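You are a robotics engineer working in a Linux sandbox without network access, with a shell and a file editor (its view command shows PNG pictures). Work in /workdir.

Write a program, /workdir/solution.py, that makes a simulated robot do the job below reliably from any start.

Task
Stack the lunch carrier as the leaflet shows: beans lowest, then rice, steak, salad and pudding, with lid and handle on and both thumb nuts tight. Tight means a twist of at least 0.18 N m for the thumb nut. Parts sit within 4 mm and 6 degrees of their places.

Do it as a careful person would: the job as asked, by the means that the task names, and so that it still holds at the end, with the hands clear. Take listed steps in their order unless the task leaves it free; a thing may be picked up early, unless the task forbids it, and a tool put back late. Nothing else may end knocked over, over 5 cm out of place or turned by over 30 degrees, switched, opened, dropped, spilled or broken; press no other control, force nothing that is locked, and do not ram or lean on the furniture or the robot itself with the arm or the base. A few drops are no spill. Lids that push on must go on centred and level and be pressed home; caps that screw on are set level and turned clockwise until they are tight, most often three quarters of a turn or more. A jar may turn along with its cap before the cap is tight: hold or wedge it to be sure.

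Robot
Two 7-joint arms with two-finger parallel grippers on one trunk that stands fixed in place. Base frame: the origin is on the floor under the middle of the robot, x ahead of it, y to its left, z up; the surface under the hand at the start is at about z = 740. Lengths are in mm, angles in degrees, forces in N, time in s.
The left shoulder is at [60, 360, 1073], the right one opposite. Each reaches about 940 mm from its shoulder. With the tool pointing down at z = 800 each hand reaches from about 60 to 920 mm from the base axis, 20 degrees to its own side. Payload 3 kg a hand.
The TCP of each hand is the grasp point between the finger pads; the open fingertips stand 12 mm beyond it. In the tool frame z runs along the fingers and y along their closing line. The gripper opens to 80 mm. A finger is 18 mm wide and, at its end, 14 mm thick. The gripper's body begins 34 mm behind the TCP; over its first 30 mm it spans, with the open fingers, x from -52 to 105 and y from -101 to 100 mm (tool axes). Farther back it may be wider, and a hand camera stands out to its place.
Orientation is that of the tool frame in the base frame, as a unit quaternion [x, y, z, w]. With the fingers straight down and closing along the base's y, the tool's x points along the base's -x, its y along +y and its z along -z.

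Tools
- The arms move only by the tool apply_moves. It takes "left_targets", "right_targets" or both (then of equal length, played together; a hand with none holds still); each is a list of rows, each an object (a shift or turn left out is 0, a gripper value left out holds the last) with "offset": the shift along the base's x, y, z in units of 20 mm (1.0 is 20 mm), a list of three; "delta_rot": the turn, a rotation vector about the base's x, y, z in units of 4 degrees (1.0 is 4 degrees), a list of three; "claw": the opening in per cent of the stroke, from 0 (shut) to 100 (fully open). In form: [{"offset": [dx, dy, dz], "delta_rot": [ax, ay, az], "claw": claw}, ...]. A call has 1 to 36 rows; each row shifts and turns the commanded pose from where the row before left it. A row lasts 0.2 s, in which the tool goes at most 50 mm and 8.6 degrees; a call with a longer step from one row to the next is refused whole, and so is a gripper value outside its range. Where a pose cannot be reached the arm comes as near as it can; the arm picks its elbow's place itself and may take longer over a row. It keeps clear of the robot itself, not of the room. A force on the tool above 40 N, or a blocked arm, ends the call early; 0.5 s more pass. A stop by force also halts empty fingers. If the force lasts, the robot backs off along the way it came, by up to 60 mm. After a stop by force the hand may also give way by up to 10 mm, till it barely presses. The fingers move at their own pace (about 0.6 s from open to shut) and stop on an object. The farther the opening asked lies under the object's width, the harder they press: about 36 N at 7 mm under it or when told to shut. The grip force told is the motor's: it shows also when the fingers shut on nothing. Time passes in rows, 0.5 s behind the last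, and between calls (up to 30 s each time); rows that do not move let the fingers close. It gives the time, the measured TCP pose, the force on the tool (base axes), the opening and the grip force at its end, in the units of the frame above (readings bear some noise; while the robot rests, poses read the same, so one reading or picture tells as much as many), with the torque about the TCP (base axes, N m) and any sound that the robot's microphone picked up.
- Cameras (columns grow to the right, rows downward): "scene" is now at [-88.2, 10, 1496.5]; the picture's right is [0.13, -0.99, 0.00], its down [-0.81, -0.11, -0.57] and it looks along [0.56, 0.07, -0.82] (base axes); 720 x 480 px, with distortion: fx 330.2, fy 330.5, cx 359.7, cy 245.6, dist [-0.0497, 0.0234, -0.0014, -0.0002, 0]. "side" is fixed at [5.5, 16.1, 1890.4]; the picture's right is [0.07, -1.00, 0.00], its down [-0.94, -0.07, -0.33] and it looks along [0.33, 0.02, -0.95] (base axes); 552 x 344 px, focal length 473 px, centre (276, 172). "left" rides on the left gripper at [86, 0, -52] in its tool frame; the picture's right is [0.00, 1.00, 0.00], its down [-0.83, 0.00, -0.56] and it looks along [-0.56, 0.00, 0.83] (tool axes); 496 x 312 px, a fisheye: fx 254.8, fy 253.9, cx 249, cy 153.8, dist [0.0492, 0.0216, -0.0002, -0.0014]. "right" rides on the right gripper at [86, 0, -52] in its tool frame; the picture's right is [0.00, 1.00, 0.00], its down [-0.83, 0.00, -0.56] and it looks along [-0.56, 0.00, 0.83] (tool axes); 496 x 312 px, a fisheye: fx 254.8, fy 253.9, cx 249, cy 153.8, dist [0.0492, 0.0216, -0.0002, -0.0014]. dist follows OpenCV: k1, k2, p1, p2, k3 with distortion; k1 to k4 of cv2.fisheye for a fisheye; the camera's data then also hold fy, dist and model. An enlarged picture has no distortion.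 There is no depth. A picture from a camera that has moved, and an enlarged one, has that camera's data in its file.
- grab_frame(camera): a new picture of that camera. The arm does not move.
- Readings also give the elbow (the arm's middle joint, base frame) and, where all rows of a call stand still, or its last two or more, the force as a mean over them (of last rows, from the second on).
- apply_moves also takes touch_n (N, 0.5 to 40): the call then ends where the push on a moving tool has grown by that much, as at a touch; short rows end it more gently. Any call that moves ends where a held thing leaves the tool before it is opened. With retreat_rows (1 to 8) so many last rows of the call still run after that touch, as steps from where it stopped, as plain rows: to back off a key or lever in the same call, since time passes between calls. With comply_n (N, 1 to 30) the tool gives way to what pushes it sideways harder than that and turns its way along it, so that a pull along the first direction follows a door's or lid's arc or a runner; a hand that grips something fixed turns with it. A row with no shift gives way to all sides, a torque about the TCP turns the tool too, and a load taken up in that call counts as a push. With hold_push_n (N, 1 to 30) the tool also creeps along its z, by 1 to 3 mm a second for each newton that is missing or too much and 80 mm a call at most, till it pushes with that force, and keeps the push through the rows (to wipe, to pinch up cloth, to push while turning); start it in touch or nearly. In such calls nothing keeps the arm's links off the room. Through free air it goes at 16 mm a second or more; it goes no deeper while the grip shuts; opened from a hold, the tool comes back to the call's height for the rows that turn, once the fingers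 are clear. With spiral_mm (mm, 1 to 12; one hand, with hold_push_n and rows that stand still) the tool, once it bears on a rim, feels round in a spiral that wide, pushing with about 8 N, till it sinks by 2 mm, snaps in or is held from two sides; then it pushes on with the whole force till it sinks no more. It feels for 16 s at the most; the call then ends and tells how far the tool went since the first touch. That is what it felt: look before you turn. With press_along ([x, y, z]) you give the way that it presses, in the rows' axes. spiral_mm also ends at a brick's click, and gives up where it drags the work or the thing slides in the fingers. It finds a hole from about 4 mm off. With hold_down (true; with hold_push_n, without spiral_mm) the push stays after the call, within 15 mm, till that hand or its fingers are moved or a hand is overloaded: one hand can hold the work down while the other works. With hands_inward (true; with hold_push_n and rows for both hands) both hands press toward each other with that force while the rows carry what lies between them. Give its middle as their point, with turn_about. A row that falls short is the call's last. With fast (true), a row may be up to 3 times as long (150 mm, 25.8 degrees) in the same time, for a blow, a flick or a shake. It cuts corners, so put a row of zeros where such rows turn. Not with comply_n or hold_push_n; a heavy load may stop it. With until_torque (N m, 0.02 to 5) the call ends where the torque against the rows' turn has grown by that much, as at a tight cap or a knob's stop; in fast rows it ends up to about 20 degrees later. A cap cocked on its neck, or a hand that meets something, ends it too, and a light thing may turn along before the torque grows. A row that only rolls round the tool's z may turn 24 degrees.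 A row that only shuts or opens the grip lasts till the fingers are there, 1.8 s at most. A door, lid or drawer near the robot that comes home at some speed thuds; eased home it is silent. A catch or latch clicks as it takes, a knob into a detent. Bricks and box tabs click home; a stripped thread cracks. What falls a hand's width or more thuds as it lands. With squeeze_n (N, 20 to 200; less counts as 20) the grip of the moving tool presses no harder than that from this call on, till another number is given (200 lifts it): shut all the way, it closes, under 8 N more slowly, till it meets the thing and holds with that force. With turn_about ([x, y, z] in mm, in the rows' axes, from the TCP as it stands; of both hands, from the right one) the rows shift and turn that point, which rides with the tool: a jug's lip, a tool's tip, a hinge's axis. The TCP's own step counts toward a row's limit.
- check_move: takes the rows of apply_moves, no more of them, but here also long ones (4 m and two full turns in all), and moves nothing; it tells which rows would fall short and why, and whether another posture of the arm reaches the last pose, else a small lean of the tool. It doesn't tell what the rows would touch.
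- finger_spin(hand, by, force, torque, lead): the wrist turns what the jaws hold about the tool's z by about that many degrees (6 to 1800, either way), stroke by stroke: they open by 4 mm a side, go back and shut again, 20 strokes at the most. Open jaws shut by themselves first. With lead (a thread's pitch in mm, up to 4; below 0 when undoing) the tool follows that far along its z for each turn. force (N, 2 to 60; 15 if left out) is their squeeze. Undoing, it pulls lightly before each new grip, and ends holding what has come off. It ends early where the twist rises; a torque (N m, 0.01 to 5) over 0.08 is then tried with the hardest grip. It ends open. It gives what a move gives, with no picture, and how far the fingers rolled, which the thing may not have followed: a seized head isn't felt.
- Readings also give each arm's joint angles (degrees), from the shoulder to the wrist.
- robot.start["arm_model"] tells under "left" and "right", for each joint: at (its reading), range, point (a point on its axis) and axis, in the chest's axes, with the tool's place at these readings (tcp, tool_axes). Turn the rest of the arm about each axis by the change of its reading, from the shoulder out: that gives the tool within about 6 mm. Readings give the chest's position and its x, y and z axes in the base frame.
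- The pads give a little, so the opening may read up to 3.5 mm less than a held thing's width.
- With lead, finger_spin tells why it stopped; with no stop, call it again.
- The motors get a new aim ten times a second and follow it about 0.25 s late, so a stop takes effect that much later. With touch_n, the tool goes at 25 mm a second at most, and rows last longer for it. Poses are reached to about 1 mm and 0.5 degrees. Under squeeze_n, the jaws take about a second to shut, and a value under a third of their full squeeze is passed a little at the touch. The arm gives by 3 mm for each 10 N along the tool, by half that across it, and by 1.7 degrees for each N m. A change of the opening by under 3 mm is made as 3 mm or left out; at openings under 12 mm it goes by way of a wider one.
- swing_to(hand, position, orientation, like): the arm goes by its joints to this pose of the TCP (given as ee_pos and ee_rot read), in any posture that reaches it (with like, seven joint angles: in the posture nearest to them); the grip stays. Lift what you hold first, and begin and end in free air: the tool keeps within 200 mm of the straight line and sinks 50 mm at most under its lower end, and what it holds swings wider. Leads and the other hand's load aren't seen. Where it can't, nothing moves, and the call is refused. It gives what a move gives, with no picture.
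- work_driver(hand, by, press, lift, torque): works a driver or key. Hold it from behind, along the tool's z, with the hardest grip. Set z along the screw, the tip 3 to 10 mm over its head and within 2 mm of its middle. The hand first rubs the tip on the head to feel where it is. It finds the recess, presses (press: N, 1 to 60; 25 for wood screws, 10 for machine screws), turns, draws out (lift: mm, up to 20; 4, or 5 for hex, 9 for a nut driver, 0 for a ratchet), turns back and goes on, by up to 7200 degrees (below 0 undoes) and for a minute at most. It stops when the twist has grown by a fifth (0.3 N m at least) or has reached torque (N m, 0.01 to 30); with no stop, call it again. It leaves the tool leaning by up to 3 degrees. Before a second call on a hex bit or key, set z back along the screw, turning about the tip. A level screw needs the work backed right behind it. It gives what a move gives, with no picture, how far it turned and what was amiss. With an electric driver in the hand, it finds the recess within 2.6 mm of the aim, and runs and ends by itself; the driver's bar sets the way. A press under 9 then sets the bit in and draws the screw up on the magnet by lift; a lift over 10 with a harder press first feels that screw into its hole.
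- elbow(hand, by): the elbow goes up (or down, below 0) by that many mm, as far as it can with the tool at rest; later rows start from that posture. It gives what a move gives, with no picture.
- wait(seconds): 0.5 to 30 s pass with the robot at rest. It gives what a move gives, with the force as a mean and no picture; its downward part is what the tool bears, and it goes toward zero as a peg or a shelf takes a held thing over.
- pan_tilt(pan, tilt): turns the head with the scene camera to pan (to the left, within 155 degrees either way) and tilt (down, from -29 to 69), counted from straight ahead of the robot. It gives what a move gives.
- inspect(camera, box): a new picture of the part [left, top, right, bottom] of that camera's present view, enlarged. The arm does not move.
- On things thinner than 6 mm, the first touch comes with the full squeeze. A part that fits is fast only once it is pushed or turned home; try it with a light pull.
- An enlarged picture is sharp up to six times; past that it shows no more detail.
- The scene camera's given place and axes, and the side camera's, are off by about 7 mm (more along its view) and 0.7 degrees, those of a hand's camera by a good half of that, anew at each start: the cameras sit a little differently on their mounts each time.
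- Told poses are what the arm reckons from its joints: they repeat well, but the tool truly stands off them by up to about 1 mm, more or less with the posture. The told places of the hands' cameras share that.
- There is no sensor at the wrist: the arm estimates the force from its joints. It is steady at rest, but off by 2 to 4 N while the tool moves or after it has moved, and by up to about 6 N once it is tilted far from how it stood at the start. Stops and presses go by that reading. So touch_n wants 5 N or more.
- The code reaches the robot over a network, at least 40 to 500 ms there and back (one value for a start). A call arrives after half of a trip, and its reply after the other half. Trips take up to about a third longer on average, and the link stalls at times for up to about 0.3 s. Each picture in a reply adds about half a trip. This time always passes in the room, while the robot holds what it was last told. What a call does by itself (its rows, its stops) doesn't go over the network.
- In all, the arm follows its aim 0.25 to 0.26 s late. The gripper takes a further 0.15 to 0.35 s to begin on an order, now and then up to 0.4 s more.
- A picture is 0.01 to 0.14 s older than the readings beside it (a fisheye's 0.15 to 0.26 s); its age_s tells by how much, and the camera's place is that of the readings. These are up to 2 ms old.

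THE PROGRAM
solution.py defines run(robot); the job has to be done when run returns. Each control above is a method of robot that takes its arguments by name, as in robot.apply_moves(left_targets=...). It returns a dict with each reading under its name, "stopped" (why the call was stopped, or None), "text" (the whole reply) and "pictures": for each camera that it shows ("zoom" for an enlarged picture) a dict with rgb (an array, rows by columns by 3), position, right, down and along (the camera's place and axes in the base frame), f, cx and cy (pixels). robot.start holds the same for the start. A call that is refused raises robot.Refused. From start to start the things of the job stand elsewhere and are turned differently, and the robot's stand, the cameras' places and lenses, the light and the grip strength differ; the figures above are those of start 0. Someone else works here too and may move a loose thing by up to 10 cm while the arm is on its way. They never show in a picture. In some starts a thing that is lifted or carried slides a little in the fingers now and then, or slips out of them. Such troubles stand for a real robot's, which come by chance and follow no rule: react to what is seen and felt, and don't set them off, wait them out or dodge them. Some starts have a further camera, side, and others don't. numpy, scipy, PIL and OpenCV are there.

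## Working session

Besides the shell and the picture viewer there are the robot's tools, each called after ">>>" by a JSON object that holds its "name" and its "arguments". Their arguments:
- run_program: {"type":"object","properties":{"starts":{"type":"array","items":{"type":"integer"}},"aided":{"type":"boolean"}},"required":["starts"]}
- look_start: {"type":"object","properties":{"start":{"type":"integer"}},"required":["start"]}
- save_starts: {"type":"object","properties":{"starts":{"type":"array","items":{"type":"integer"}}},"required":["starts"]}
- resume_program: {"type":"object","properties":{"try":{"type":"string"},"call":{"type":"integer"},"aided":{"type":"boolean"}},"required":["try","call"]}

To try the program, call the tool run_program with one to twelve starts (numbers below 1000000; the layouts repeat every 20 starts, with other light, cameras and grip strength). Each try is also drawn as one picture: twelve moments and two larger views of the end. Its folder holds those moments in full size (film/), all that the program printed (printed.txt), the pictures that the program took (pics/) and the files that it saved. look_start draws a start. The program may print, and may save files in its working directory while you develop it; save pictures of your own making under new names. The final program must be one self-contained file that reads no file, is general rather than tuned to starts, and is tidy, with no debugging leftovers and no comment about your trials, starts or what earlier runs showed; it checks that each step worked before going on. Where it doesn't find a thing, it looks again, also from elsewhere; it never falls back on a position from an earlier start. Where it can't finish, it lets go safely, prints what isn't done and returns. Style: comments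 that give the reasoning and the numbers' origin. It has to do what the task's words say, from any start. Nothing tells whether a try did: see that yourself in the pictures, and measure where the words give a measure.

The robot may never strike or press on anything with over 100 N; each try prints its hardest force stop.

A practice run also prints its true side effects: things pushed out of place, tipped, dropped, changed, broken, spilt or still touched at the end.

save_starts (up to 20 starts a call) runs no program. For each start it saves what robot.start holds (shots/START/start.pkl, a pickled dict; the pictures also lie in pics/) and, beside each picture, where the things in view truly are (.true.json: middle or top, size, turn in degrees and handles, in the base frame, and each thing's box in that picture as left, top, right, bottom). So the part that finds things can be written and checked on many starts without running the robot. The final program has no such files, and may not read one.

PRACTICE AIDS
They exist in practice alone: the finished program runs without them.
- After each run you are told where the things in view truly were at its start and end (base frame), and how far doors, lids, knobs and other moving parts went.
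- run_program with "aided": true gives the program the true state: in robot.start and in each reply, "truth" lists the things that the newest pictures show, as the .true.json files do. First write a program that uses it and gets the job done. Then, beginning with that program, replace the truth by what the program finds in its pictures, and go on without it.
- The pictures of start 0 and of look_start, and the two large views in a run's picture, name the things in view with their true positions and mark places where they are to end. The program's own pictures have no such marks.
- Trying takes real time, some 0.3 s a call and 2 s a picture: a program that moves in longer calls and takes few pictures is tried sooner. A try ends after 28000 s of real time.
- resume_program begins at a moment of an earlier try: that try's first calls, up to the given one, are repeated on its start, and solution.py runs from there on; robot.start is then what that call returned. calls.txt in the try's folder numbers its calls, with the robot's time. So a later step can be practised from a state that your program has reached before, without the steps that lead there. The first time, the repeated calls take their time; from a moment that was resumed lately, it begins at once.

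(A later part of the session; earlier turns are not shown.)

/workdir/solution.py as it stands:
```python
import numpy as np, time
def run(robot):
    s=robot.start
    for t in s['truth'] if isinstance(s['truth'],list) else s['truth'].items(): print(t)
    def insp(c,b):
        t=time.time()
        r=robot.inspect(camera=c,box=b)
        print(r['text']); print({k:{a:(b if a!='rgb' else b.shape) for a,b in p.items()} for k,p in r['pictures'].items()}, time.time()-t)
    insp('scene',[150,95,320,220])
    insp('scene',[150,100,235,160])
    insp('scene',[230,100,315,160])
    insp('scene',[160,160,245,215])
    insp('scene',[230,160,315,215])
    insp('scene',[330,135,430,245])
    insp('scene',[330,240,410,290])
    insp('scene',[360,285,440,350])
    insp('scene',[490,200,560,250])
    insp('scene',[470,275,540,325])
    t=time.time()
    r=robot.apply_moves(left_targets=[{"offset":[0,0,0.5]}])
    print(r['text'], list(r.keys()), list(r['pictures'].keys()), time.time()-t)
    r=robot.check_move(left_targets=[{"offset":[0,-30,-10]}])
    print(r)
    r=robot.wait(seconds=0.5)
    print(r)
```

```bash
cd /workdir; ls runs/002_start3 runs/002_start3/*/; cat runs/002_start3/calls.txt; cut -c1-600 runs/002_start3/printed.txt | sed -n '12,16p;28,75p'
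```

```text
runs/002_start3:
calls.txt
film
film.png
pics
printed.txt
solution.py

runs/002_start3/film/:
00_0s.png
01_0s.png
02_0s.png
03_6s.png
04_6s.png
05_6s.png
06_6s.png
07_6s.png
08_6s.png
09_8s.png
10_8s.png
11_8s.png

runs/002_start3/pics/:
000_left.json
000_left.png
000_right.json
000_right.png
000_scene.json
000_scene.png
000_side.json
000_side.png
001_zoom.json
001_zoom.png
002_zoom.json
002_zoom.png
003_zoom.json
003_zoom.png
004_zoom.json
004_zoom.png
005_zoom.json
005_zoom.png
006_zoom.json
006_zoom.png
007_zoom.json
007_zoom.png
008_zoom.json
008_zoom.png
009_zoom.json
009_zoom.png
010_zoom.json
010_zoom.png
1 0.2 s inspect
2 0.7 s inspect
3 1.3 s inspect
4 1.8 s inspect
5 2.2 s inspect
6 2.7 s inspect
7 3.2 s inspect
8 3.7 s inspect
9 4.2 s inspect
10 4.7 s inspect
11 5.9 s apply_moves
12 6.2 s check_move
13 7.5 s wait
3.78 times; it has an f, cx and cy of its own
{'zoom': {'position': array([ -82.2,    6.5, 1503.6]), 'right': array([ 0.0785, -0.9969,  0.    ]), 'down': array([-0.7656, -0.0603, -0.6404]), 'along': array([ 0.6385,  0.0503, -0.768 ]), 'f': 1331.4, 'cx': 838.9, 'cy': 578.6, 'age_s': 0.036, 'rgb': (482, 720, 3)}} 1.0013532638549805
7.79 times; it has an f, cx and cy of its own
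{'zoom': {'position': array([ -82.2,    6.5, 1503.6]), 'right': array([ 0.0785, -0.9969,  0.    ]), 'down': array([-0.7656, -0.0603, -0.6404]), 'along': array([ 0.6385,  0.0503, -0.768 ]), 'f': 2743.8, 'cx': 1681.7, 'cy': 1152.7, 'age_s': 0.028, 'rgb': (482, 720, 3)}} 1.0649101734161377
7.86 times; it has an f, cx and cy of its own
9.52 times; it has an f, cx and cy of its own
{'zoom': {'position': array([ -82.2,    6.5, 1503.6]), 'right': array([ 0.0785, -0.9969,  0.    ]), 'down': array([-0.7656, -0.0603, -0.6404]), 'along': array([ 0.6385,  0.0503, -0.768 ]), 'f': 3351.5, 'cx': -1231.2, 'cy': 438.2, 'age_s': 0.044, 'rgb': (482, 720, 3)}} 0.9076125621795654
9.44 times; it has an f, cx and cy of its own
{'zoom': {'position': array([ -82.2,    6.5, 1503.6]), 'right': array([ 0.0785, -0.9969,  0.    ]), 'down': array([-0.7656, -0.0603, -0.6404]), 'along': array([ 0.6385,  0.0503, -0.768 ]), 'f': 3324.1, 'cx': -1026.8, 'cy': -279.1, 'age_s': 0.026, 'rgb': (482, 720, 3)}} 0.8532259464263916
t: 5.9
left_ee_pos: [578.9, 144.9, 1052.8]
left_ee_rot: [0.002, 1.0, -0.002, 0.002]
left_force: [-0.1, -0.1, -0.7]
left_wrist_torque: [0.07, -0.14, 0.01]
left_grip_width: 80.0
left_grip_force: 0.1
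left_joint angles: [18.0, 3.3, 4.6, 117.3, -0.2, 59.2, 22.5]
left_elbow: [153.0, 323.0, 1384.0]
right_ee_pos: [547.7, -345.1, 1025.8]
right_ee_rot: [0.001, 1.0, 0.0, 0.001]
right_force: [0.1, 0.5, -0.1]
right_wrist_torque: [-0.04, 0.02, 0.01]
right_grip_width: 80.0
right_grip_force: 0.0
right_joint angles: [1.2, -7.1, 0.5, 133.9, 0.1, 53.1, 1.8]
right_elbow: [103.0, -358.1, 1397.0]
left joints allow a turn about the tool's z of: [230.0, -90.0]
chest position: [0.1, 0.0, 1073.0]
chest axes: [[1.0, 0.0, -0.0001], [0.0, 1.0, 0.0], [0.0001, 0.0, 1.0]]
head pan, tilt: [4.5, 50.2] ['stopped', 'text', 't', 'left_ee_pos', 'left_ee_rot', 'left_force', 'left_wrist_torque', 'left_grip_width', 'left_grip_force', 'left_joint angles', 'left_elbow', 'right_ee_pos', 'right_ee_rot', 'right_force', 'right_wrist_torque', 'right_grip_width', 'right_grip_force', 'right_joint angles', 'right_elbow', "left joints allow a turn about the tool's z of", 'chest position', 'chest axes', 'head pan, tilt', 'truth', 'pictures'] [] 0.5825097560882568
{'stopped': None, 'text': 'left hand would fall short: row 1 (row 1: the arm would meet the other arm; short by 268.0 mm and 0.0 degrees; no clear posture reaches the last pose from here)', 'left hand would fall short': 'row 1 (row 1: the arm would meet the other arm; short by 268.0 mm and 0.0 degrees; no clear posture reaches the last pose from here)', 'truth': [{'name': 'carrier frame', 'centre': [637.0, 13.0, 862.0], 'size': [162.0, 120.0, 244.0], 'yaw': 113.0, 'tilt': 0, 'foot_top_z': [740.0, 984.0]}, {'name': 'bean pan', 'centre': [518.0, 463.0, 761.0], 'size': [162.0, 111.0, 42.0], 'yaw'
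{'stopped': None, 'text': 't: 7.5\nleft_ee_pos: [578.8, 144.9, 1052.5]\nleft_ee_rot: [0.002, 1.0, -0.002, 0.001]\nleft_force: [-0.3, 0.1, -0.8]\nleft_mean force: [-0.32, -0.02, -0.65]\nleft_wrist_torque: [0.01, -0.15, -0.01]\nleft_grip_width: 80.0\nleft_grip_force: 0.2\nleft_joint angles: [18.0, 3.3, 4.6, 117.3, -0.2, 59.2, 22.5]\nleft_elbow: [153.0, 323.0, 1384.0]\nright_ee_pos: [547.6, -345.0, 1025.8]\nright_ee_rot: [0.001, 1.0, 0.0, 0.001]\nright_force: [0.0, 0.2, 0.1]\nright_mean force: [-0.03, 0.36, -0.03]\nright_wrist_torque: [-0.03, 0.02, 0.01]\nright_grip_width: 80.0\nright_grip_force:
```

```bash
cd /workdir; cat > mont.py <<'E'
import sys,cv2,numpy as np
out=sys.argv[1]; cols=int(sys.argv[2]); sc=float(sys.argv[3])
ims=[cv2.imread(f) for f in sys.argv[4:]]
ims=[cv2.resize(i,None,fx=sc,fy=sc,interpolation=cv2.INTER_AREA if sc<1 else cv2.INTER_CUBIC) for i in ims]
h=max(i.shape[0] for i in ims); w=max(i.shape[1] for i in ims)
rows=(len(ims)+cols-1)//cols
M=np.zeros((rows*h,cols*w,3),np.uint8)
for k,i in enumerate(ims): M[k//cols*h:k//cols*h+i.shape[0],k%cols*w:k%cols*w+i.shape[1]]=i
cv2.imwrite(out,M)
E
P=runs/002_start3/pics; python3 mont.py pics/a.png 2 1 $P/00[2-5]_zoom.png;  python3 mont.py pics/b.png 2 1 $P/00[6-9]_zoom.png $P/010_zoom.png $P/001_zoom.png
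```

```text
(no output)
```

View /workdir/pics/a.png

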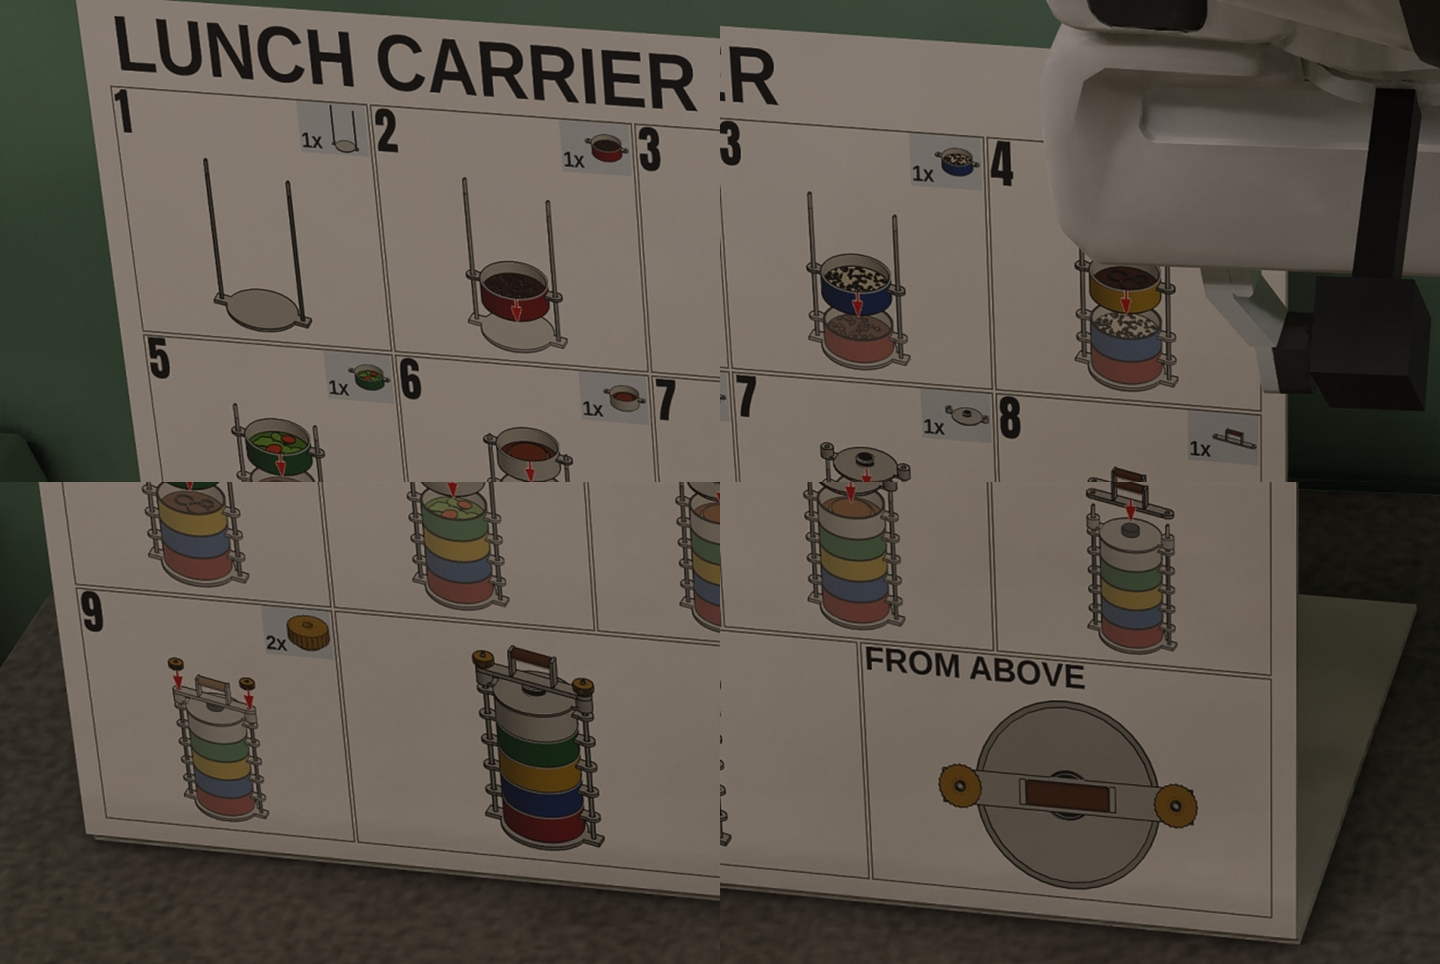

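View /workdir/pics/b.png

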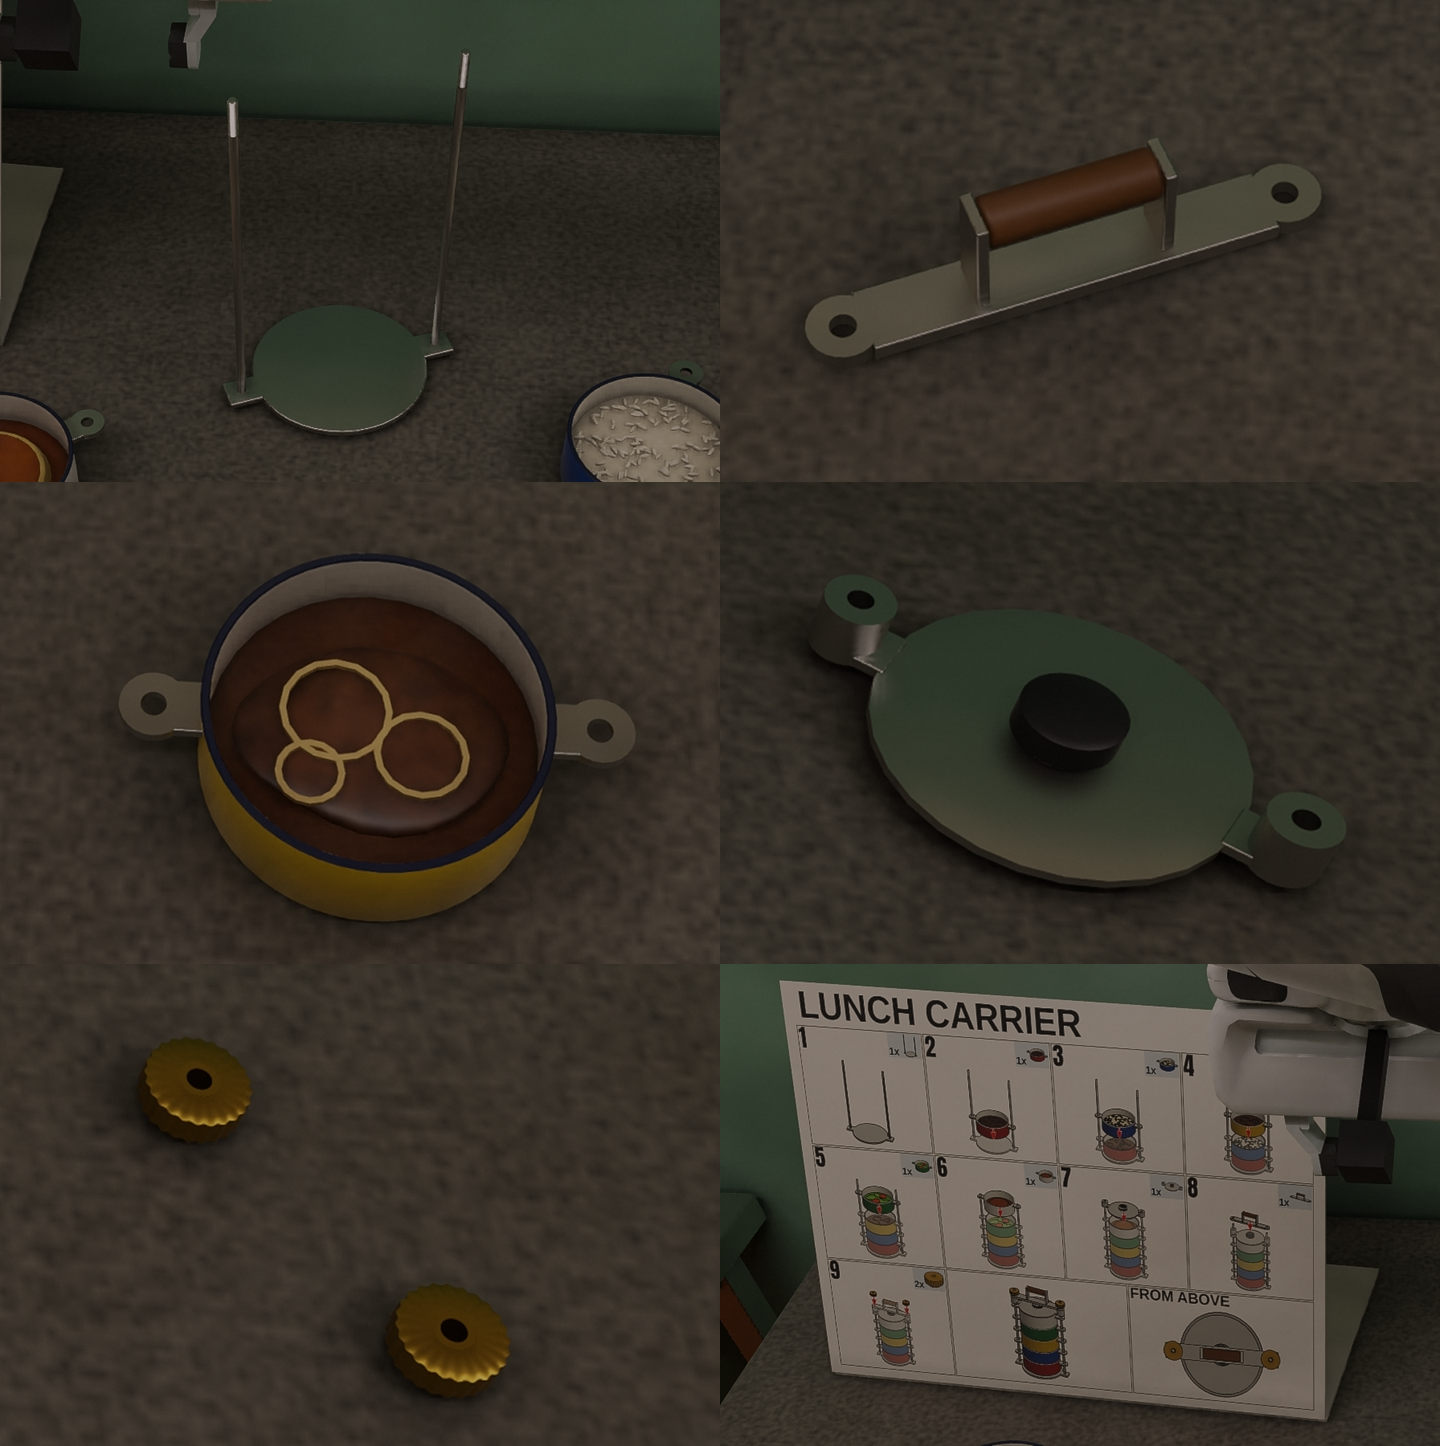

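```bash
cd /workdir; mkdir -p dev; cat > dev/x0.py <<'E'
import numpy as np, time, pickle, math
from scipy.spatial.transform import Rotation as Rot
def down(yaw, pitch=0.0):
    """tool down, tool x at heading yaw; pitch about tool y"""
    c,s=math.cos(math.radians(yaw)),math.sin(math.radians(yaw))
    R=np.array([[c,s,0],[s,-c,0],[0,0,-1.0]])
    return R@Rot.from_euler('y',pitch,degrees=True).as_matrix()
class X:
    def __init__(s,robot):
        s.r=robot; s.last=robot.start; s.shots=[]; s.n=0
    def pose(s,h):
        return np.array(s.last[h+'_ee_pos']),Rot.from_quat(s.last[h+'_ee_rot']).as_matrix()
    def rep(s,h,tag=''):
        l=s.last
        print(tag,'t',l['t'],h,l[h+'_ee_pos'],l[h+'_ee_rot'],'F',l[h+'_force'],'T',l[h+'_wrist_torque'],'w',l[h+'_grip_width'],l[h+'_grip_force'],l[h+'_joint angles'],l['stopped'],[x for x in l['text'].split('\n') if not x.startswith(('t:','left_','right_','chest','head'))])
    def rows(s,h,rows,**kw):
        for i in range(0,len(rows),36):
            s.last=s.r.apply_moves(**{h+'_targets':rows[i:i+36]},**kw)
            if s.last['stopped']: break
        s.rep(h)
    def move(s,h,p,R=None,step=40,astep=8,claw=None,**kw):
        p0,R0=s.pose(h)
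        if R is None: R=R0
        d=np.array(p)-p0; w=Rot.from_matrix(R@R0.T).as_rotvec(degrees=True)
        n=max(1,int(math.ceil(max(np.linalg.norm(d)/step,np.linalg.norm(w)/astep))))
        rows=[dict(offset=list(d/n/20),delta_rot=list(w/n/4)) for _ in range(n)]
        if claw is not None: rows[0]['claw']=claw
        s.rows(h,rows,**kw)
    def claw(s,h,v,**kw):
        s.rows(h,[dict(claw=v),{},{}],**kw)
    def shot(s,cam,box=None,tag=''):
        r=s.r.inspect(camera=cam,box=[int(b) for b in box]) if box is not None else s.r.grab_frame(camera=cam)
        p=list(r['pictures'].values())[0]
        s.shots.append(dict(cam=cam,tag=tag,pic=p,state={k:v for k,v in s.last.items() if k not in('pictures','arm_model')},truth=r.get('truth')))
        return p
    def save(s): pickle.dump(s.shots,open('shots.pkl','wb'))
    def truth(s,name): return [t for t in s.r.start['truth'] if t['name']==name]
    def look(s,h,target,dist,yaw,pitch=0,box=[124,72,372,238],tag=''):
        R=down(yaw,pitch)
        p=np.array(target)-R@(np.array([86,0,-52])+dist*np.array([-.5635,0,.826]))
        s.move(h,p,R)
        s.last=s.r.wait(seconds=0.5)
        s.shot(h,box,tag)
E
cat dev/x0.py > solution.py; cat >> solution.py <<'E'
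def run(robot):
    x=X(robot)
    h='right'
    try:
        for name,z,d in [('rice pan',770,220),('carrier lid',755,220),('thumb nut',750,140)]:
            c=np.array(x.truth(name)[0]['centre']); c[2]=z
            for yaw,pitch in [(180,0),(180,-30),(120,0),(240,0)]:
                box=[124,72,372,238] if name!='thumb nut' else [199,121,299,188]
                x.look(h,c,d,yaw,pitch,box=box,tag=name)
            p,R=x.pose(h); x.move(h,[p[0],p[1],1040],down(180))
        # grip rice
        t=x.truth('rice pan')[0]; a=math.radians(t['yaw']); c=np.array(t['centre'])
        n=np.array([-math.sin(a),math.cos(a),0])   # yaw 158: n points to -x,-y
        g=c+54*n
        x.move(h,[g[0],g[1],900],down(t['yaw']),claw=30)
        x.move(h,[g[0],g[1],800],down(t['yaw']))
        x.shot(h,tag='pre')
        x.move(h,[g[0],g[1],770],step=2,touch_n=5)
        x.shot(h,tag='touch')
        p,R=x.pose(h)
        x.move(h,p+[0,0,3])
        x.claw(h,0)
        x.shot(h,tag='gripped'); x.shot(h,[0,0,496,312],tag='gripped')
        p,R=x.pose(h)
        x.move(h,p+[0,0,60],step=10)
        x.last=robot.wait(seconds=1); x.rep(h)
        x.shot(h,tag='lifted'); x.shot(h,[0,0,496,312],tag='lifted')
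        x.shot('scene',[400,170,500,250],tag='lifted')
        print([t for t in x.last['truth'] if t['name']=='rice pan'])
        x.move(h,p+[0,0,250],step=30)
        x.last=robot.wait(seconds=1); x.rep(h)
        x.shot('scene',tag='lifted');x.shot(h,[0,0,496,312],tag='lifted')
        print([t for t in x.last['truth'] if t['name']=='rice pan'])
    finally: x.save()
E
```

```text
(no output)
```

>>> {"name": "run_program", "arguments": {"starts": [3], "aided": true}}

```text
start 3: the program ran to its end; ended at 90 s after 58 calls; force stops 0; side effects: none; picture: runs/003_start3/film.png
truly, at the start (base frame, mm): carrier frame middle [637.0, 13.0, 862.0], turned 113.0 degrees; bean pan middle [518.0, 463.0, 761.0], turned -96.0 degrees; rice pan middle [555.0, -188.0, 761.0], turned 158.0 degrees; steak pan middle [302.0, -63.0, 761.0], turned 90.0 degrees; salad pan middle [318.0, 333.0, 761.0], turned -75.0 degrees; pudding pan middle [512.0, 229.0, 761.0], turned -56.0 degrees; carrier lid middle [630.0, -420.0, 752.0], turned -126.0 degrees; carrying handle middle [459.0, 23.0, 762.0], turned -66.0 degrees; thumb nut middle [410.0, -284.0, 747.0], turned -100.0 degrees; thumb nut middle [339.0, -336.0, 747.0], turned -96.0 degrees; carrier leaflet middle [755.0, 451.0, 873.0], turned -94.0 degrees
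truly, at the end (base frame, mm): carrier frame middle [637.0, 13.0, 862.0], turned 113.0 degrees; bean pan middle [518.0, 463.0, 761.0], turned -96.0 degrees; rice pan middle [555.0, -188.0, 761.0], turned 158.0 degrees; steak pan middle [302.0, -63.0, 761.0], turned 90.0 degrees; salad pan middle [318.0, 333.0, 761.0], turned -75.0 degrees; pudding pan middle [512.0, 229.0, 761.0], turned -56.0 degrees; carrier lid middle [630.0, -420.0, 752.0], turned -126.0 degrees; carrying handle middle [459.0, 23.0, 762.0], turned -66.0 degrees; thumb nut middle [410.0, -284.0, 747.0], turned -100.0 degrees; thumb nut middle [339.0, -336.0, 747.0], turned -96.0 degrees; carrier leaflet middle [755.0, 451.0, 873.0], turned -94.0 degrees
of reach, approached as far as the arm can: row 3 (row 3: joint 5, 6 at its end (1 is at the shoulder); short by 8.0 mm and 4.0 degrees)', "right joints allow a turn about the tool's z of: [290.0, -40.0]"]
 t 77.7 right [511.3, -245.1, 785.5] [-0.218, 0.976, 0.001, 0.016] F [0.8, 0.0, 0.0] T [0.1, 0.11, -0.08] w 23.8 0.2 [3.7, 39.8, 15.1, 107.5, 162.2, -33.2, -175.0] None ['right hand out of reach, approached as far as the arm can: row 8 (row 8: joint 5, 6 at its end (1 is at the shoulder); short by 4.0 mm and 1.0 degrees)', "right joints allow a turn about the tool's z of: [290.0, -40.0]"]
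 t 79.2 right [511.4, -245.5, 788.9] [-0.218, 0.976, 0.0, 0.02] F [1.6, 0.2, -1.5] T [0.04, 0.23, -0.05] w 23.8 0.1 [3.7, 39.0, 15.1, 108.1, 162.1, -32.8, -174.8] None ["right joints allow a turn about the tool's z of: [290.0, -30.0]"]
 t 81.0 right [511.4, -245.4, 788.6] [-0.218, 0.976, 0.0, 0.02] F [1.6, 0.4, -1.4] T [0.01, 0.22, -0.05] w 0.0 18.7 [3.7, 39.1, 15.1, 108.1, 162.1, -32.8, -174.8] None ["right joints allow a turn about the tool's z of: [290.0, -30.0]"]
 t 83.2 right [510.2, -245.7, 797.6] [-0.218, 0.976, -0.001, 0.024] F [1.4, 0.2, -0.8] T [0.02, 0.12, -0.04] w 0.0 18.5 [3.3, 37.6, 15.6, 109.1, 162.0, -32.9, -174.6] None ['right hand out of reach, approached as far as the arm can: row 2 (row 2: joint 5, 6 at its end (1 is at the shoulder); short by 11.0 mm and 1.0 degrees)', "right joints allow a turn about the tool's z of: [290.0, -40.0]"]
 t 85.0 right [510.4, -245.7, 797.6] [-0.218, 0.976, -0.001, 0.024] F [1.4, 0.3, -0.8] T [0.01, 0.13, -0.04] w 0.0 18.5 [3.3, 37.6, 15.6, 109.1, 162.0, -32.9, -174.6] None []
[{'name': 'rice pan', 'centre': [555.0, -188.0, 761.0], 'size': [162.0, 111.0, 42.0], 'yaw': 158.0, 'tilt': 0, 'foot_top_z': [740.0, 782.0]}]
 t 87.5 right [509.2, -245.9, 805.7] [-0.218, 0.976, -0.002, 0.029] F [0.2, -0.5, -0.1] T [0.09, -0.11, -0.04] w 0.0 18.7 [3.1, 36.2, 15.9, 110.0, 162.0, -32.8, -174.4] None ['right hand out of reach, approached as far as the arm can: row 1 (row 1: joint 5, 6 at its end (1 is at the shoulder); short by 19.0 mm and 0.0 degrees)', "right joints allow a turn about the tool's z of: [290.0, -40.0]"]
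 t 89.3 right [509.3, -245.8, 805.7] [-0.218, 0.976, -0.002, 0.029] F [0.2, -0.1, -0.1] T [0.06, -0.11, -0.05] w 0.0 19.0 [3.1, 36.2, 15.9, 110.0, 162.0, -32.9, -174.4] None []
[{'name': 'rice pan', 'centre': [555.0, -188.0, 761.0], 'size': [162.0, 111.0, 42.0], 'yaw': 158.0, 'tilt': 0, 'foot_top_z': [740.0, 782.0]}]
```

```bash
cd /workdir; ls runs/003_start3; cut -c1-420 runs/003_start3/printed.txt | head -24; P=runs/003_start3/pics; python3 mont.py pics/a.png 3 1 $(ls $P/*zoom.png | head -12)
```

```text
calls.txt
film
film.png
pics
printed.txt
shots.pkl
solution.py
 t 2.0 right [516.6, -187.5, 900.0] [0.001, 1.0, -0.001, 0.001] F [2.4, -1.3, -0.7] T [0.14, 0.11, 0.08] w 80.0 0.1 [10.5, 6.3, 10.1, 139.6, -2.2, 34.2, 22.4] None ["right joints allow a turn about the tool's z of: [100.0, -230.0]"]
 t 6.9 right [456.7, -187.5, 863.3] [-0.002, 0.967, 0.002, 0.256] F [1.6, 0.6, -1.6] T [-0.01, 0.01, 0.01] w 80.0 0.1 [98.2, 22.8, -73.5, 162.9, -24.1, -18.0, 55.7] None ["right joints allow a turn about the tool's z of: [140.0, -310.0]"]
 t 11.3 right [536.2, -155.7, 899.6] [0.501, 0.865, -0.003, 0.0] F [1.9, -0.1, -1.6] T [0.0, 0.13, -0.07] w 80.0 0.1 [73.0, 16.1, -49.1, 132.9, 19.4, 38.2, 69.8] None ["right joints allow a turn about the tool's z of: [70.0, -290.0]"]
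 t 17.2 right [536.5, -221.7, 899.7] [-0.502, 0.865, -0.002, 0.0] F [1.4, 0.7, -1.4] T [0.12, 0.24, -0.01] w 80.0 0.1 [51.8, 9.0, -35.0, 138.0, 8.7, 34.9, -50.2] None ["right joints allow a turn about the tool's z of: [200.0, -160.0]"]
 t 21.4 right [536.7, -221.6, 1040.4] [0.001, 1.0, 0.0, 0.003] F [2.5, 0.3, -1.0] T [-0.08, 0.25, -0.16] w 80.0 0.0 [50.9, -8.3, -33.9, 131.3, -5.7, 55.3, 20.6] None ["right joints allow a turn about the tool's z of: [100.0, -260.0]"]
 t 23.7 right [592.2, -419.9, 884.7] [-0.001, 1.0, 0.004, -0.003] F [0.6, 0.2, -0.3] T [0.0, 0.14, 0.06] w 80.0 0.0 [35.4, 19.7, -41.3, 129.3, 21.9, 38.1, -21.9] None ["right joints allow a turn about the tool's z of: [160.0, -200.0]"]
 t 28.2 right [532.6, -419.9, 848.9] [-0.002, 0.966, -0.001, 0.26] F [1.7, 0.3, -0.7] T [0.02, 0.05, -0.02] w 80.0 0.0 [65.5, 30.1, -62.1, 143.1, 116.7, 21.6, -99.1] None ["right joints allow a turn about the tool's z of: [290.0, -140.0]"]
 t 32.9 right [611.3, -387.6, 884.2] [0.5, 0.866, -0.001, 0.0] F [0.8, -1.5, -0.9] T [0.24, -0.14, -0.06] w 80.0 0.2 [63.9, 43.8, -69.5, 122.9, 53.7, 53.4, 22.2] None ["right joints allow a turn about the tool's z of: [100.0, -260.0]"]
 t 38.6 right [611.3, -453.3, 885.0] [-0.501, 0.866, -0.003, 0.0] F [2.0, -0.6, -0.9] T [0.06, 0.21, -0.18] w 80.0 0.1 [42.2, 28.7, -52.2, 123.8, 33.5, 42.7, -92.3] None ["right joints allow a turn about the tool's z of: [230.0, -130.0]"]
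 t 42.8 right [611.0, -453.2, 1039.5] [-0.002, 1.0, 0.002, 0.002] F [1.4, -0.8, -0.8] T [0.03, 0.12, -0.14] w 80.0 0.0 [68.0, 22.8, -83.6, 117.8, 26.2, 62.0, -28.2] None ["right joints allow a turn about the tool's z of: [170.0, -190.0]"]
 t 45.4 right [417.3, -284.7, 813.6] [0.001, 1.0, -0.002, 0.0] F [2.4, -1.9, -0.8] T [0.17, 0.18, -0.08] w 80.0 0.1 [89.7, 21.2, -65.2, 157.3, 55.6, 23.2, -27.2] None ["right joints allow a turn about the tool's z of: [160.0, -210.0]"]
 t 49.3 right [383.9, -283.5, 809.4] [0.003, 0.966, -0.001, 0.257] F [2.7, -0.6, 0.3] T [0.11, 0.06, 0.04] w 80.0 0.1 [105.2, 32.5, -66.5, 158.8, 152.1, 16.5, -103.2] None ["right joints allow a turn about the tool's z of: [240.0, -150.0]"]
 t 54.5 right [414.8, -289.8, 813.4] [0.501, 0.865, -0.001, 0.003] F [0.8, -0.3, -0.8] T [0.06, 0.04, 0.05] w 80.0 0.0 [-16.0, 27.3, 35.2, 132.1, 146.3, -29.1, -73.6] None ["right joints allow a turn about the tool's z of: [210.0, -150.0]"]
 t 60.6 right [412.3, -278.8, 812.9] [-0.5, 0.866, 0.0, 0.001] F [0.6, 0.0, 0.1] T [0.08, -0.1, -0.06] w 80.0 0.0 [-25.8, 31.9, 49.3, 134.4, 132.2, -32.7, -178.5] None ["right joints allow a turn about the tool's z of: [320.0, -30.0]"]
 t 63.6 right [411.5, -279.1, 861.9] [-0.4, 0.916, 0.001, 0.002] F [2.0, -0.3, -0.4] T [0.12, 0.19, -0.09] w 80.0 0.1 [-10.4, 19.0, 27.7, 131.0, 164.0, -32.7, -197.6] None ['right hand out of reach, approached as far as the arm can: row 2 (row 2: joint 5, 6 at its end (1 is at the shoulder); short by 8.0 mm and 2.0 degrees)', "right joints allow a turn about the tool's z of: [310.0, -10.0]"]
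 t 65.2 right [418.0, -276.9, 861.9] [-0.366, 0.931, 0.0, 0.007] F [1.3, -1.2, -1.1] T [0.03, 0.0, -0.1] w 23.8 0.1 [-9.3, 19.5, 26.7, 130.0, 164.1, -32.7, -193.5] None ['right hand out of reach, approached as far as the arm can: row 1 (row 1: joint 5, 6 at its end (1 is at the shoulder); short by 9.0 mm and 4.0 degrees)', "right joints allow a turn about the tool's z of: [310.0, -20.0]"]
 t 66.6 right [449.4, -266.7, 842.8] [-0.216, 0.976, -0.002, 0.012] F [1.0, -0.3, 0.0] T [-0.03, 0.1, 0.01] w 23.8 0.1 [-2.8, 25.1, 20.7, 123.5, 163.3, -32.6, -174.8] None ['right hand out of reach, approached as far as the arm can: row 3 (row 3: joint 5, 6 at its end (1 is at the shoulder); short by 8.0 mm and 4.0 degrees)', "right joints allow a turn about the tool's z of: [290.0, -40.0]"]
 t 77.7 right [511.3, -245.1, 785.5] [-0.218, 0.976, 0.001, 0.016] F [0.8, 0.0, 0.0] T [0.1, 0.11, -0.08] w 23.8 0.2 [3.7, 39.8, 15.1, 107.5, 162.2, -33.2, -175.0] None ['right hand out of reach, approached as far as the arm can: row 8 (row 8: joint 5, 6 at its end (1 is at the shoulder); short by 4.0 mm and 1.0 degrees)', "right joints allow a turn about the tool's z of: [290.0, -40.0]"]
 t 79.2 right [511.4, -245.5, 788.9] [-0.218, 0.976, 0.0, 0.02] F [1.6, 0.2, -1.5] T [0.04, 0.23, -0.05] w 23.8 0.1 [3.7, 39.0, 15.1, 108.1, 162.1, -32.8, -174.8] None ["right joints allow a turn about the tool's z of: [290.0, -30.0]"]
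 t 81.0 right [511.4, -245.4, 788.6] [-0.218, 0.976, 0.0, 0.02] F [1.6, 0.4, -1.4] T [0.01, 0.22, -0.05] w 0.0 18.7 [3.7, 39.1, 15.1, 108.1, 162.1, -32.8, -174.8] None ["right joints allow a turn about the tool's z of: [290.0, -30.0]"]
 t 83.2 right [510.2, -245.7, 797.6] [-0.218, 0.976, -0.001, 0.024] F [1.4, 0.2, -0.8] T [0.02, 0.12, -0.04] w 0.0 18.5 [3.3, 37.6, 15.6, 109.1, 162.0, -32.9, -174.6] None ['right hand out of reach, approached as far as the arm can: row 2 (row 2: joint 5, 6 at its end (1 is at the shoulder); short by 11.0 mm and 1.0 degrees)', "right joints allow a turn about the tool's z of: [290.0, -40.0]"]
 t 85.0 right [510.4, -245.7, 797.6] [-0.218, 0.976, -0.001, 0.024] F [1.4, 0.3, -0.8] T [0.01, 0.13, -0.04] w 0.0 18.5 [3.3, 37.6, 15.6, 109.1, 162.0, -32.9, -174.6] None []
[{'name': 'rice pan', 'centre': [555.0, -188.0, 761.0], 'size': [162.0, 111.0, 42.0], 'yaw': 158.0, 'tilt': 0, 'foot_top_z': [740.0, 782.0]}]
 t 87.5 right [509.2, -245.9, 805.7] [-0.218, 0.976, -0.002, 0.029] F [0.2, -0.5, -0.1] T [0.09, -0.11, -0.04] w 0.0 18.7 [3.1, 36.2, 15.9, 110.0, 162.0, -32.8, -174.4] None ['right hand out of reach, approached as far as the arm can: row 1 (row 1: joint 5, 6 at its end (1 is at the shoulder); short by 19.0 mm and 0.0 degrees)', "right joints allow a turn about the tool's z of: [290.0, -40.0]"]
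```

View /workdir/pics/a.png

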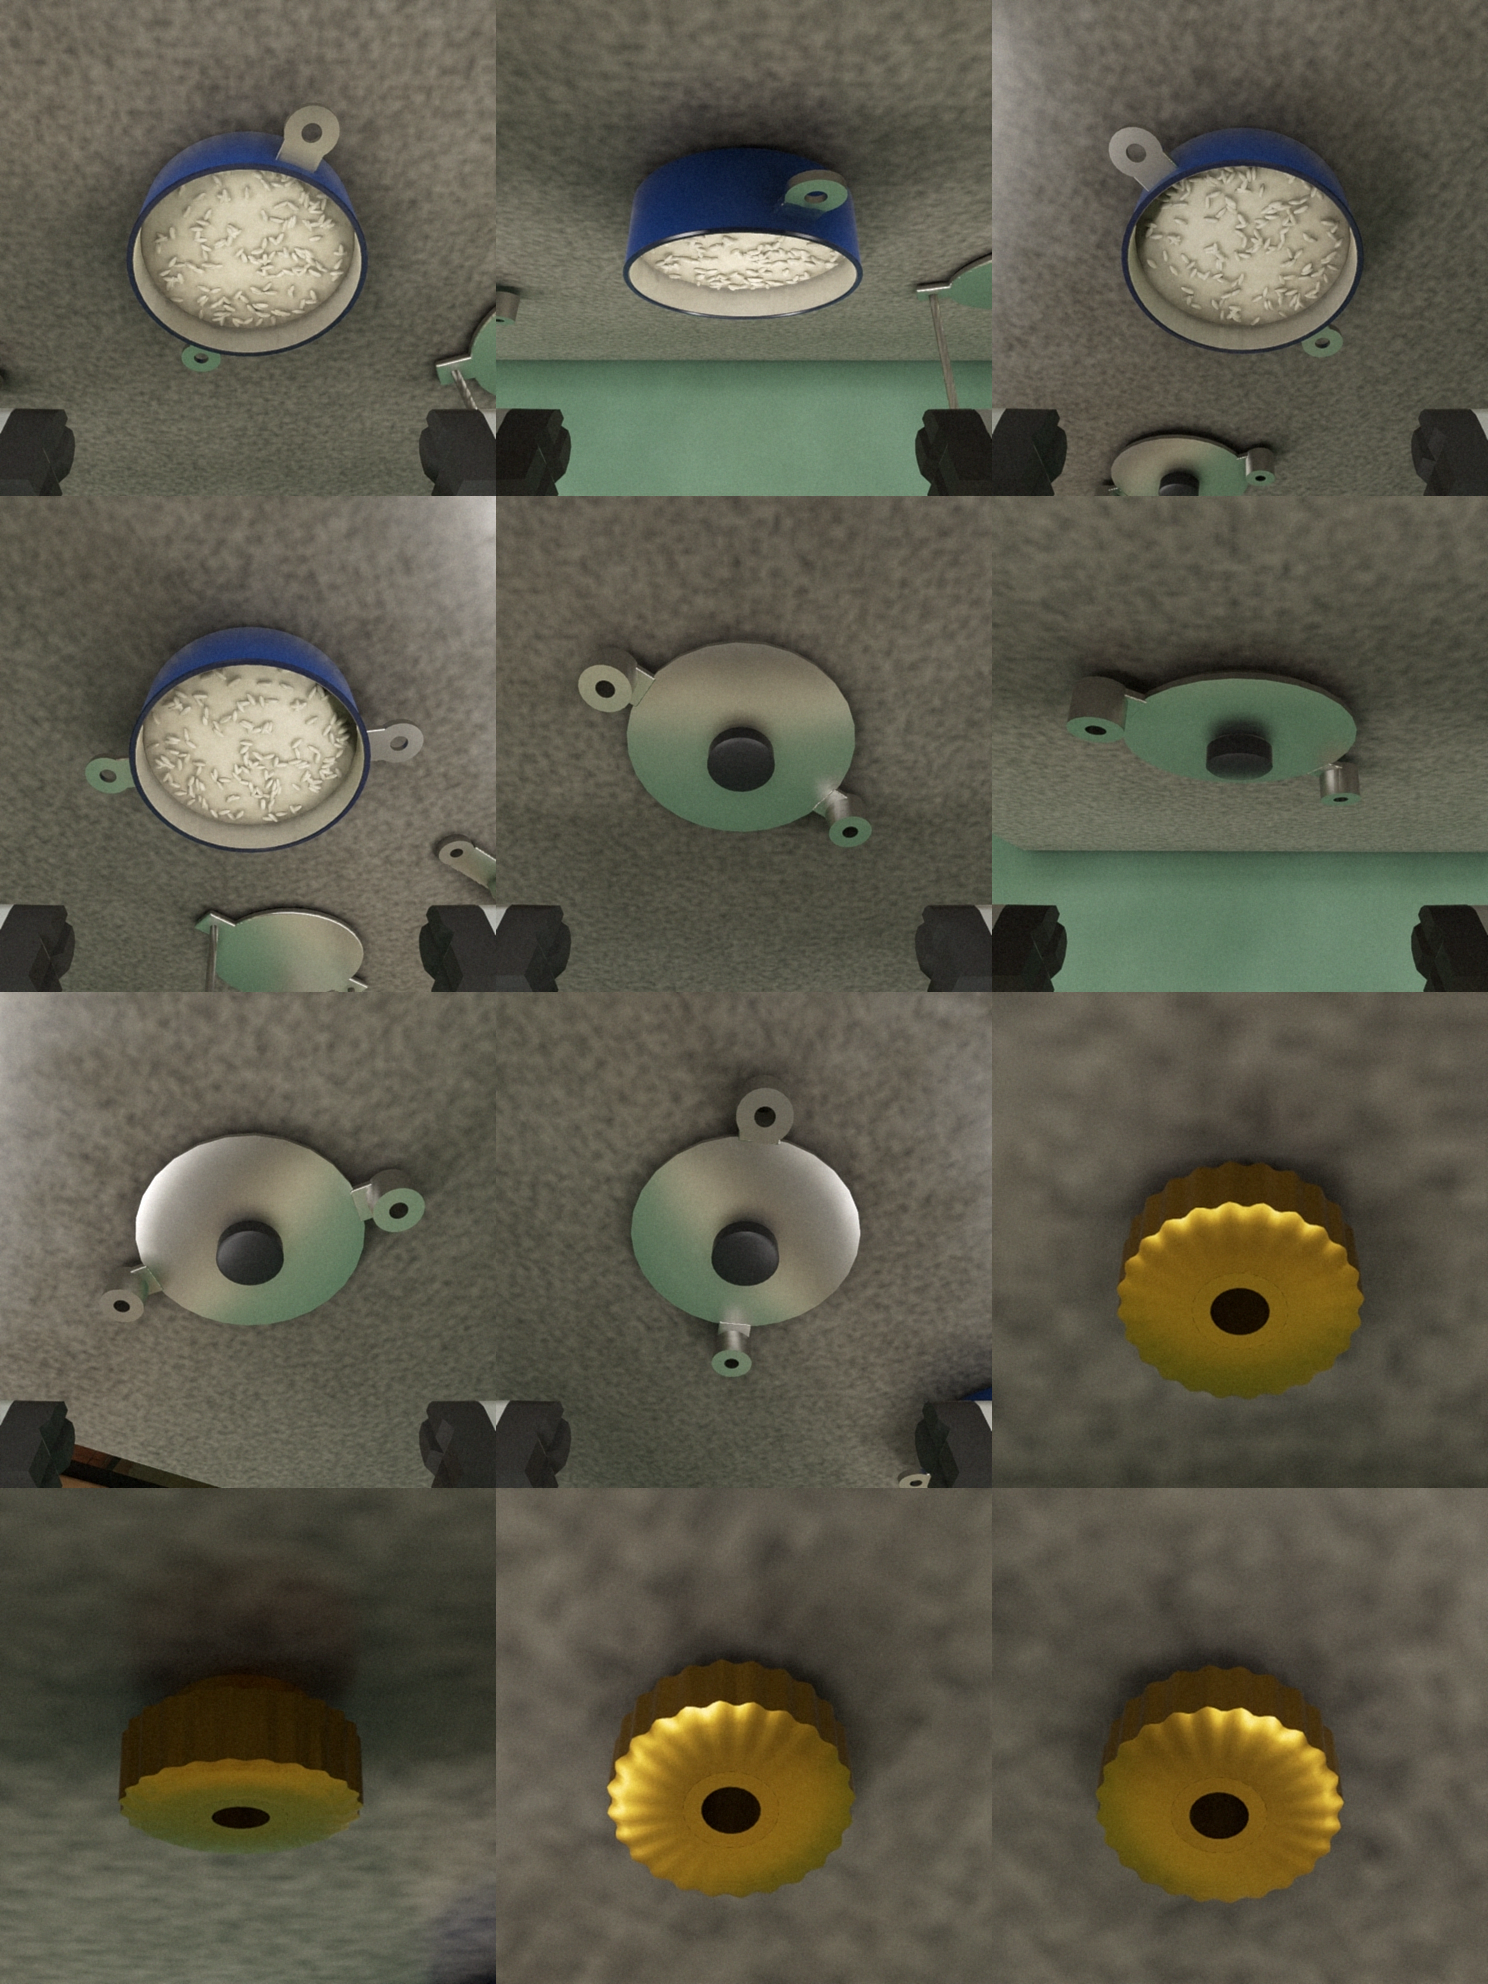

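View /workdir/runs/003_start3/film.png

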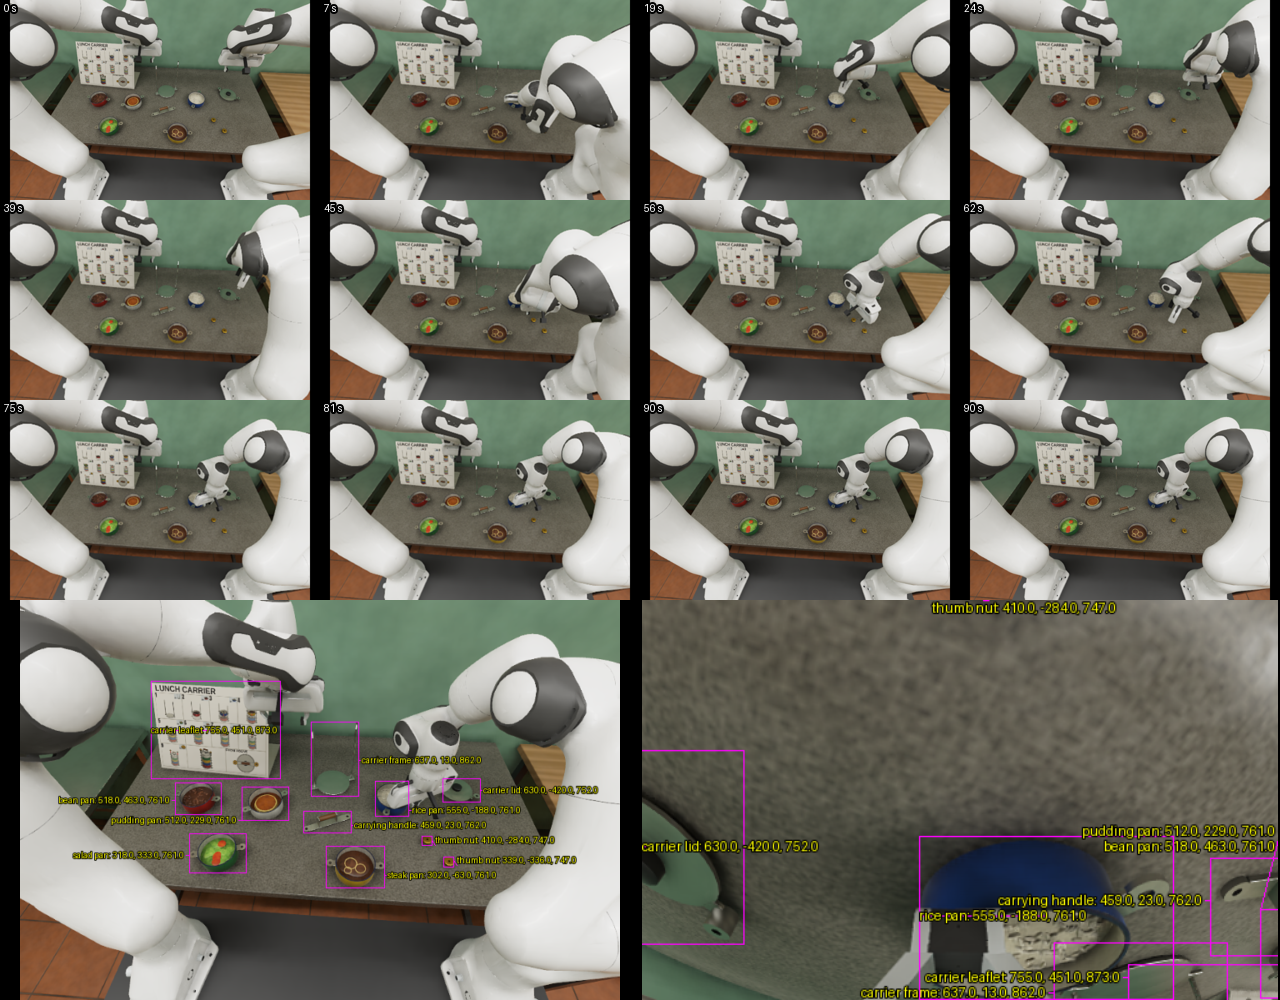

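```bash
cd /workdir; P=runs/003_start3/pics; ls $P | tail -16; for f in $(ls $P/*zoom.json | sed -n '1p;9p;13p'); do cat $f; echo; done; python3 mont.py pics/a.png 2 1 $(ls $P/*right.png | sed -n 4p) $(ls $P/*zoom.png | sed -n 13p)
```

```text
057_right.json
057_right.png
061_right.json
061_right.png
062_zoom.json
062_zoom.png
065_right.json
065_right.png
066_zoom.json
066_zoom.png
067_zoom.json
067_zoom.png
071_scene.json
071_scene.png
072_zoom.json
072_zoom.png
{"position": [430.9, -188.1, 951.6], "right": [0.0024, 1.0, 0.0004], "down": [0.8266, -0.0023, 0.5627], "along": [0.5627, -0.0011, -0.8266], "f": 460.1, "cx": 250.0, "cy": 245.2, "age_s": 0.214}
{"position": [331.9, -285.1, 865.9], "right": [0.0006, 1.0, -0.0016], "down": [0.8285, 0.0004, 0.56], "along": [0.56, -0.0017, -0.8285], "f": 1243.2, "cx": 247.8, "cy": 244.5, "age_s": 0.224}
{"position": [431.8, -283.2, 837.1], "right": [-0.425, 0.9051, -0.0085], "down": [0.7261, 0.3465, 0.5939], "along": [0.5405, 0.2462, -0.8045], "f": 161.8, "cx": 249.6, "cy": 244.9, "age_s": 0.233}
```

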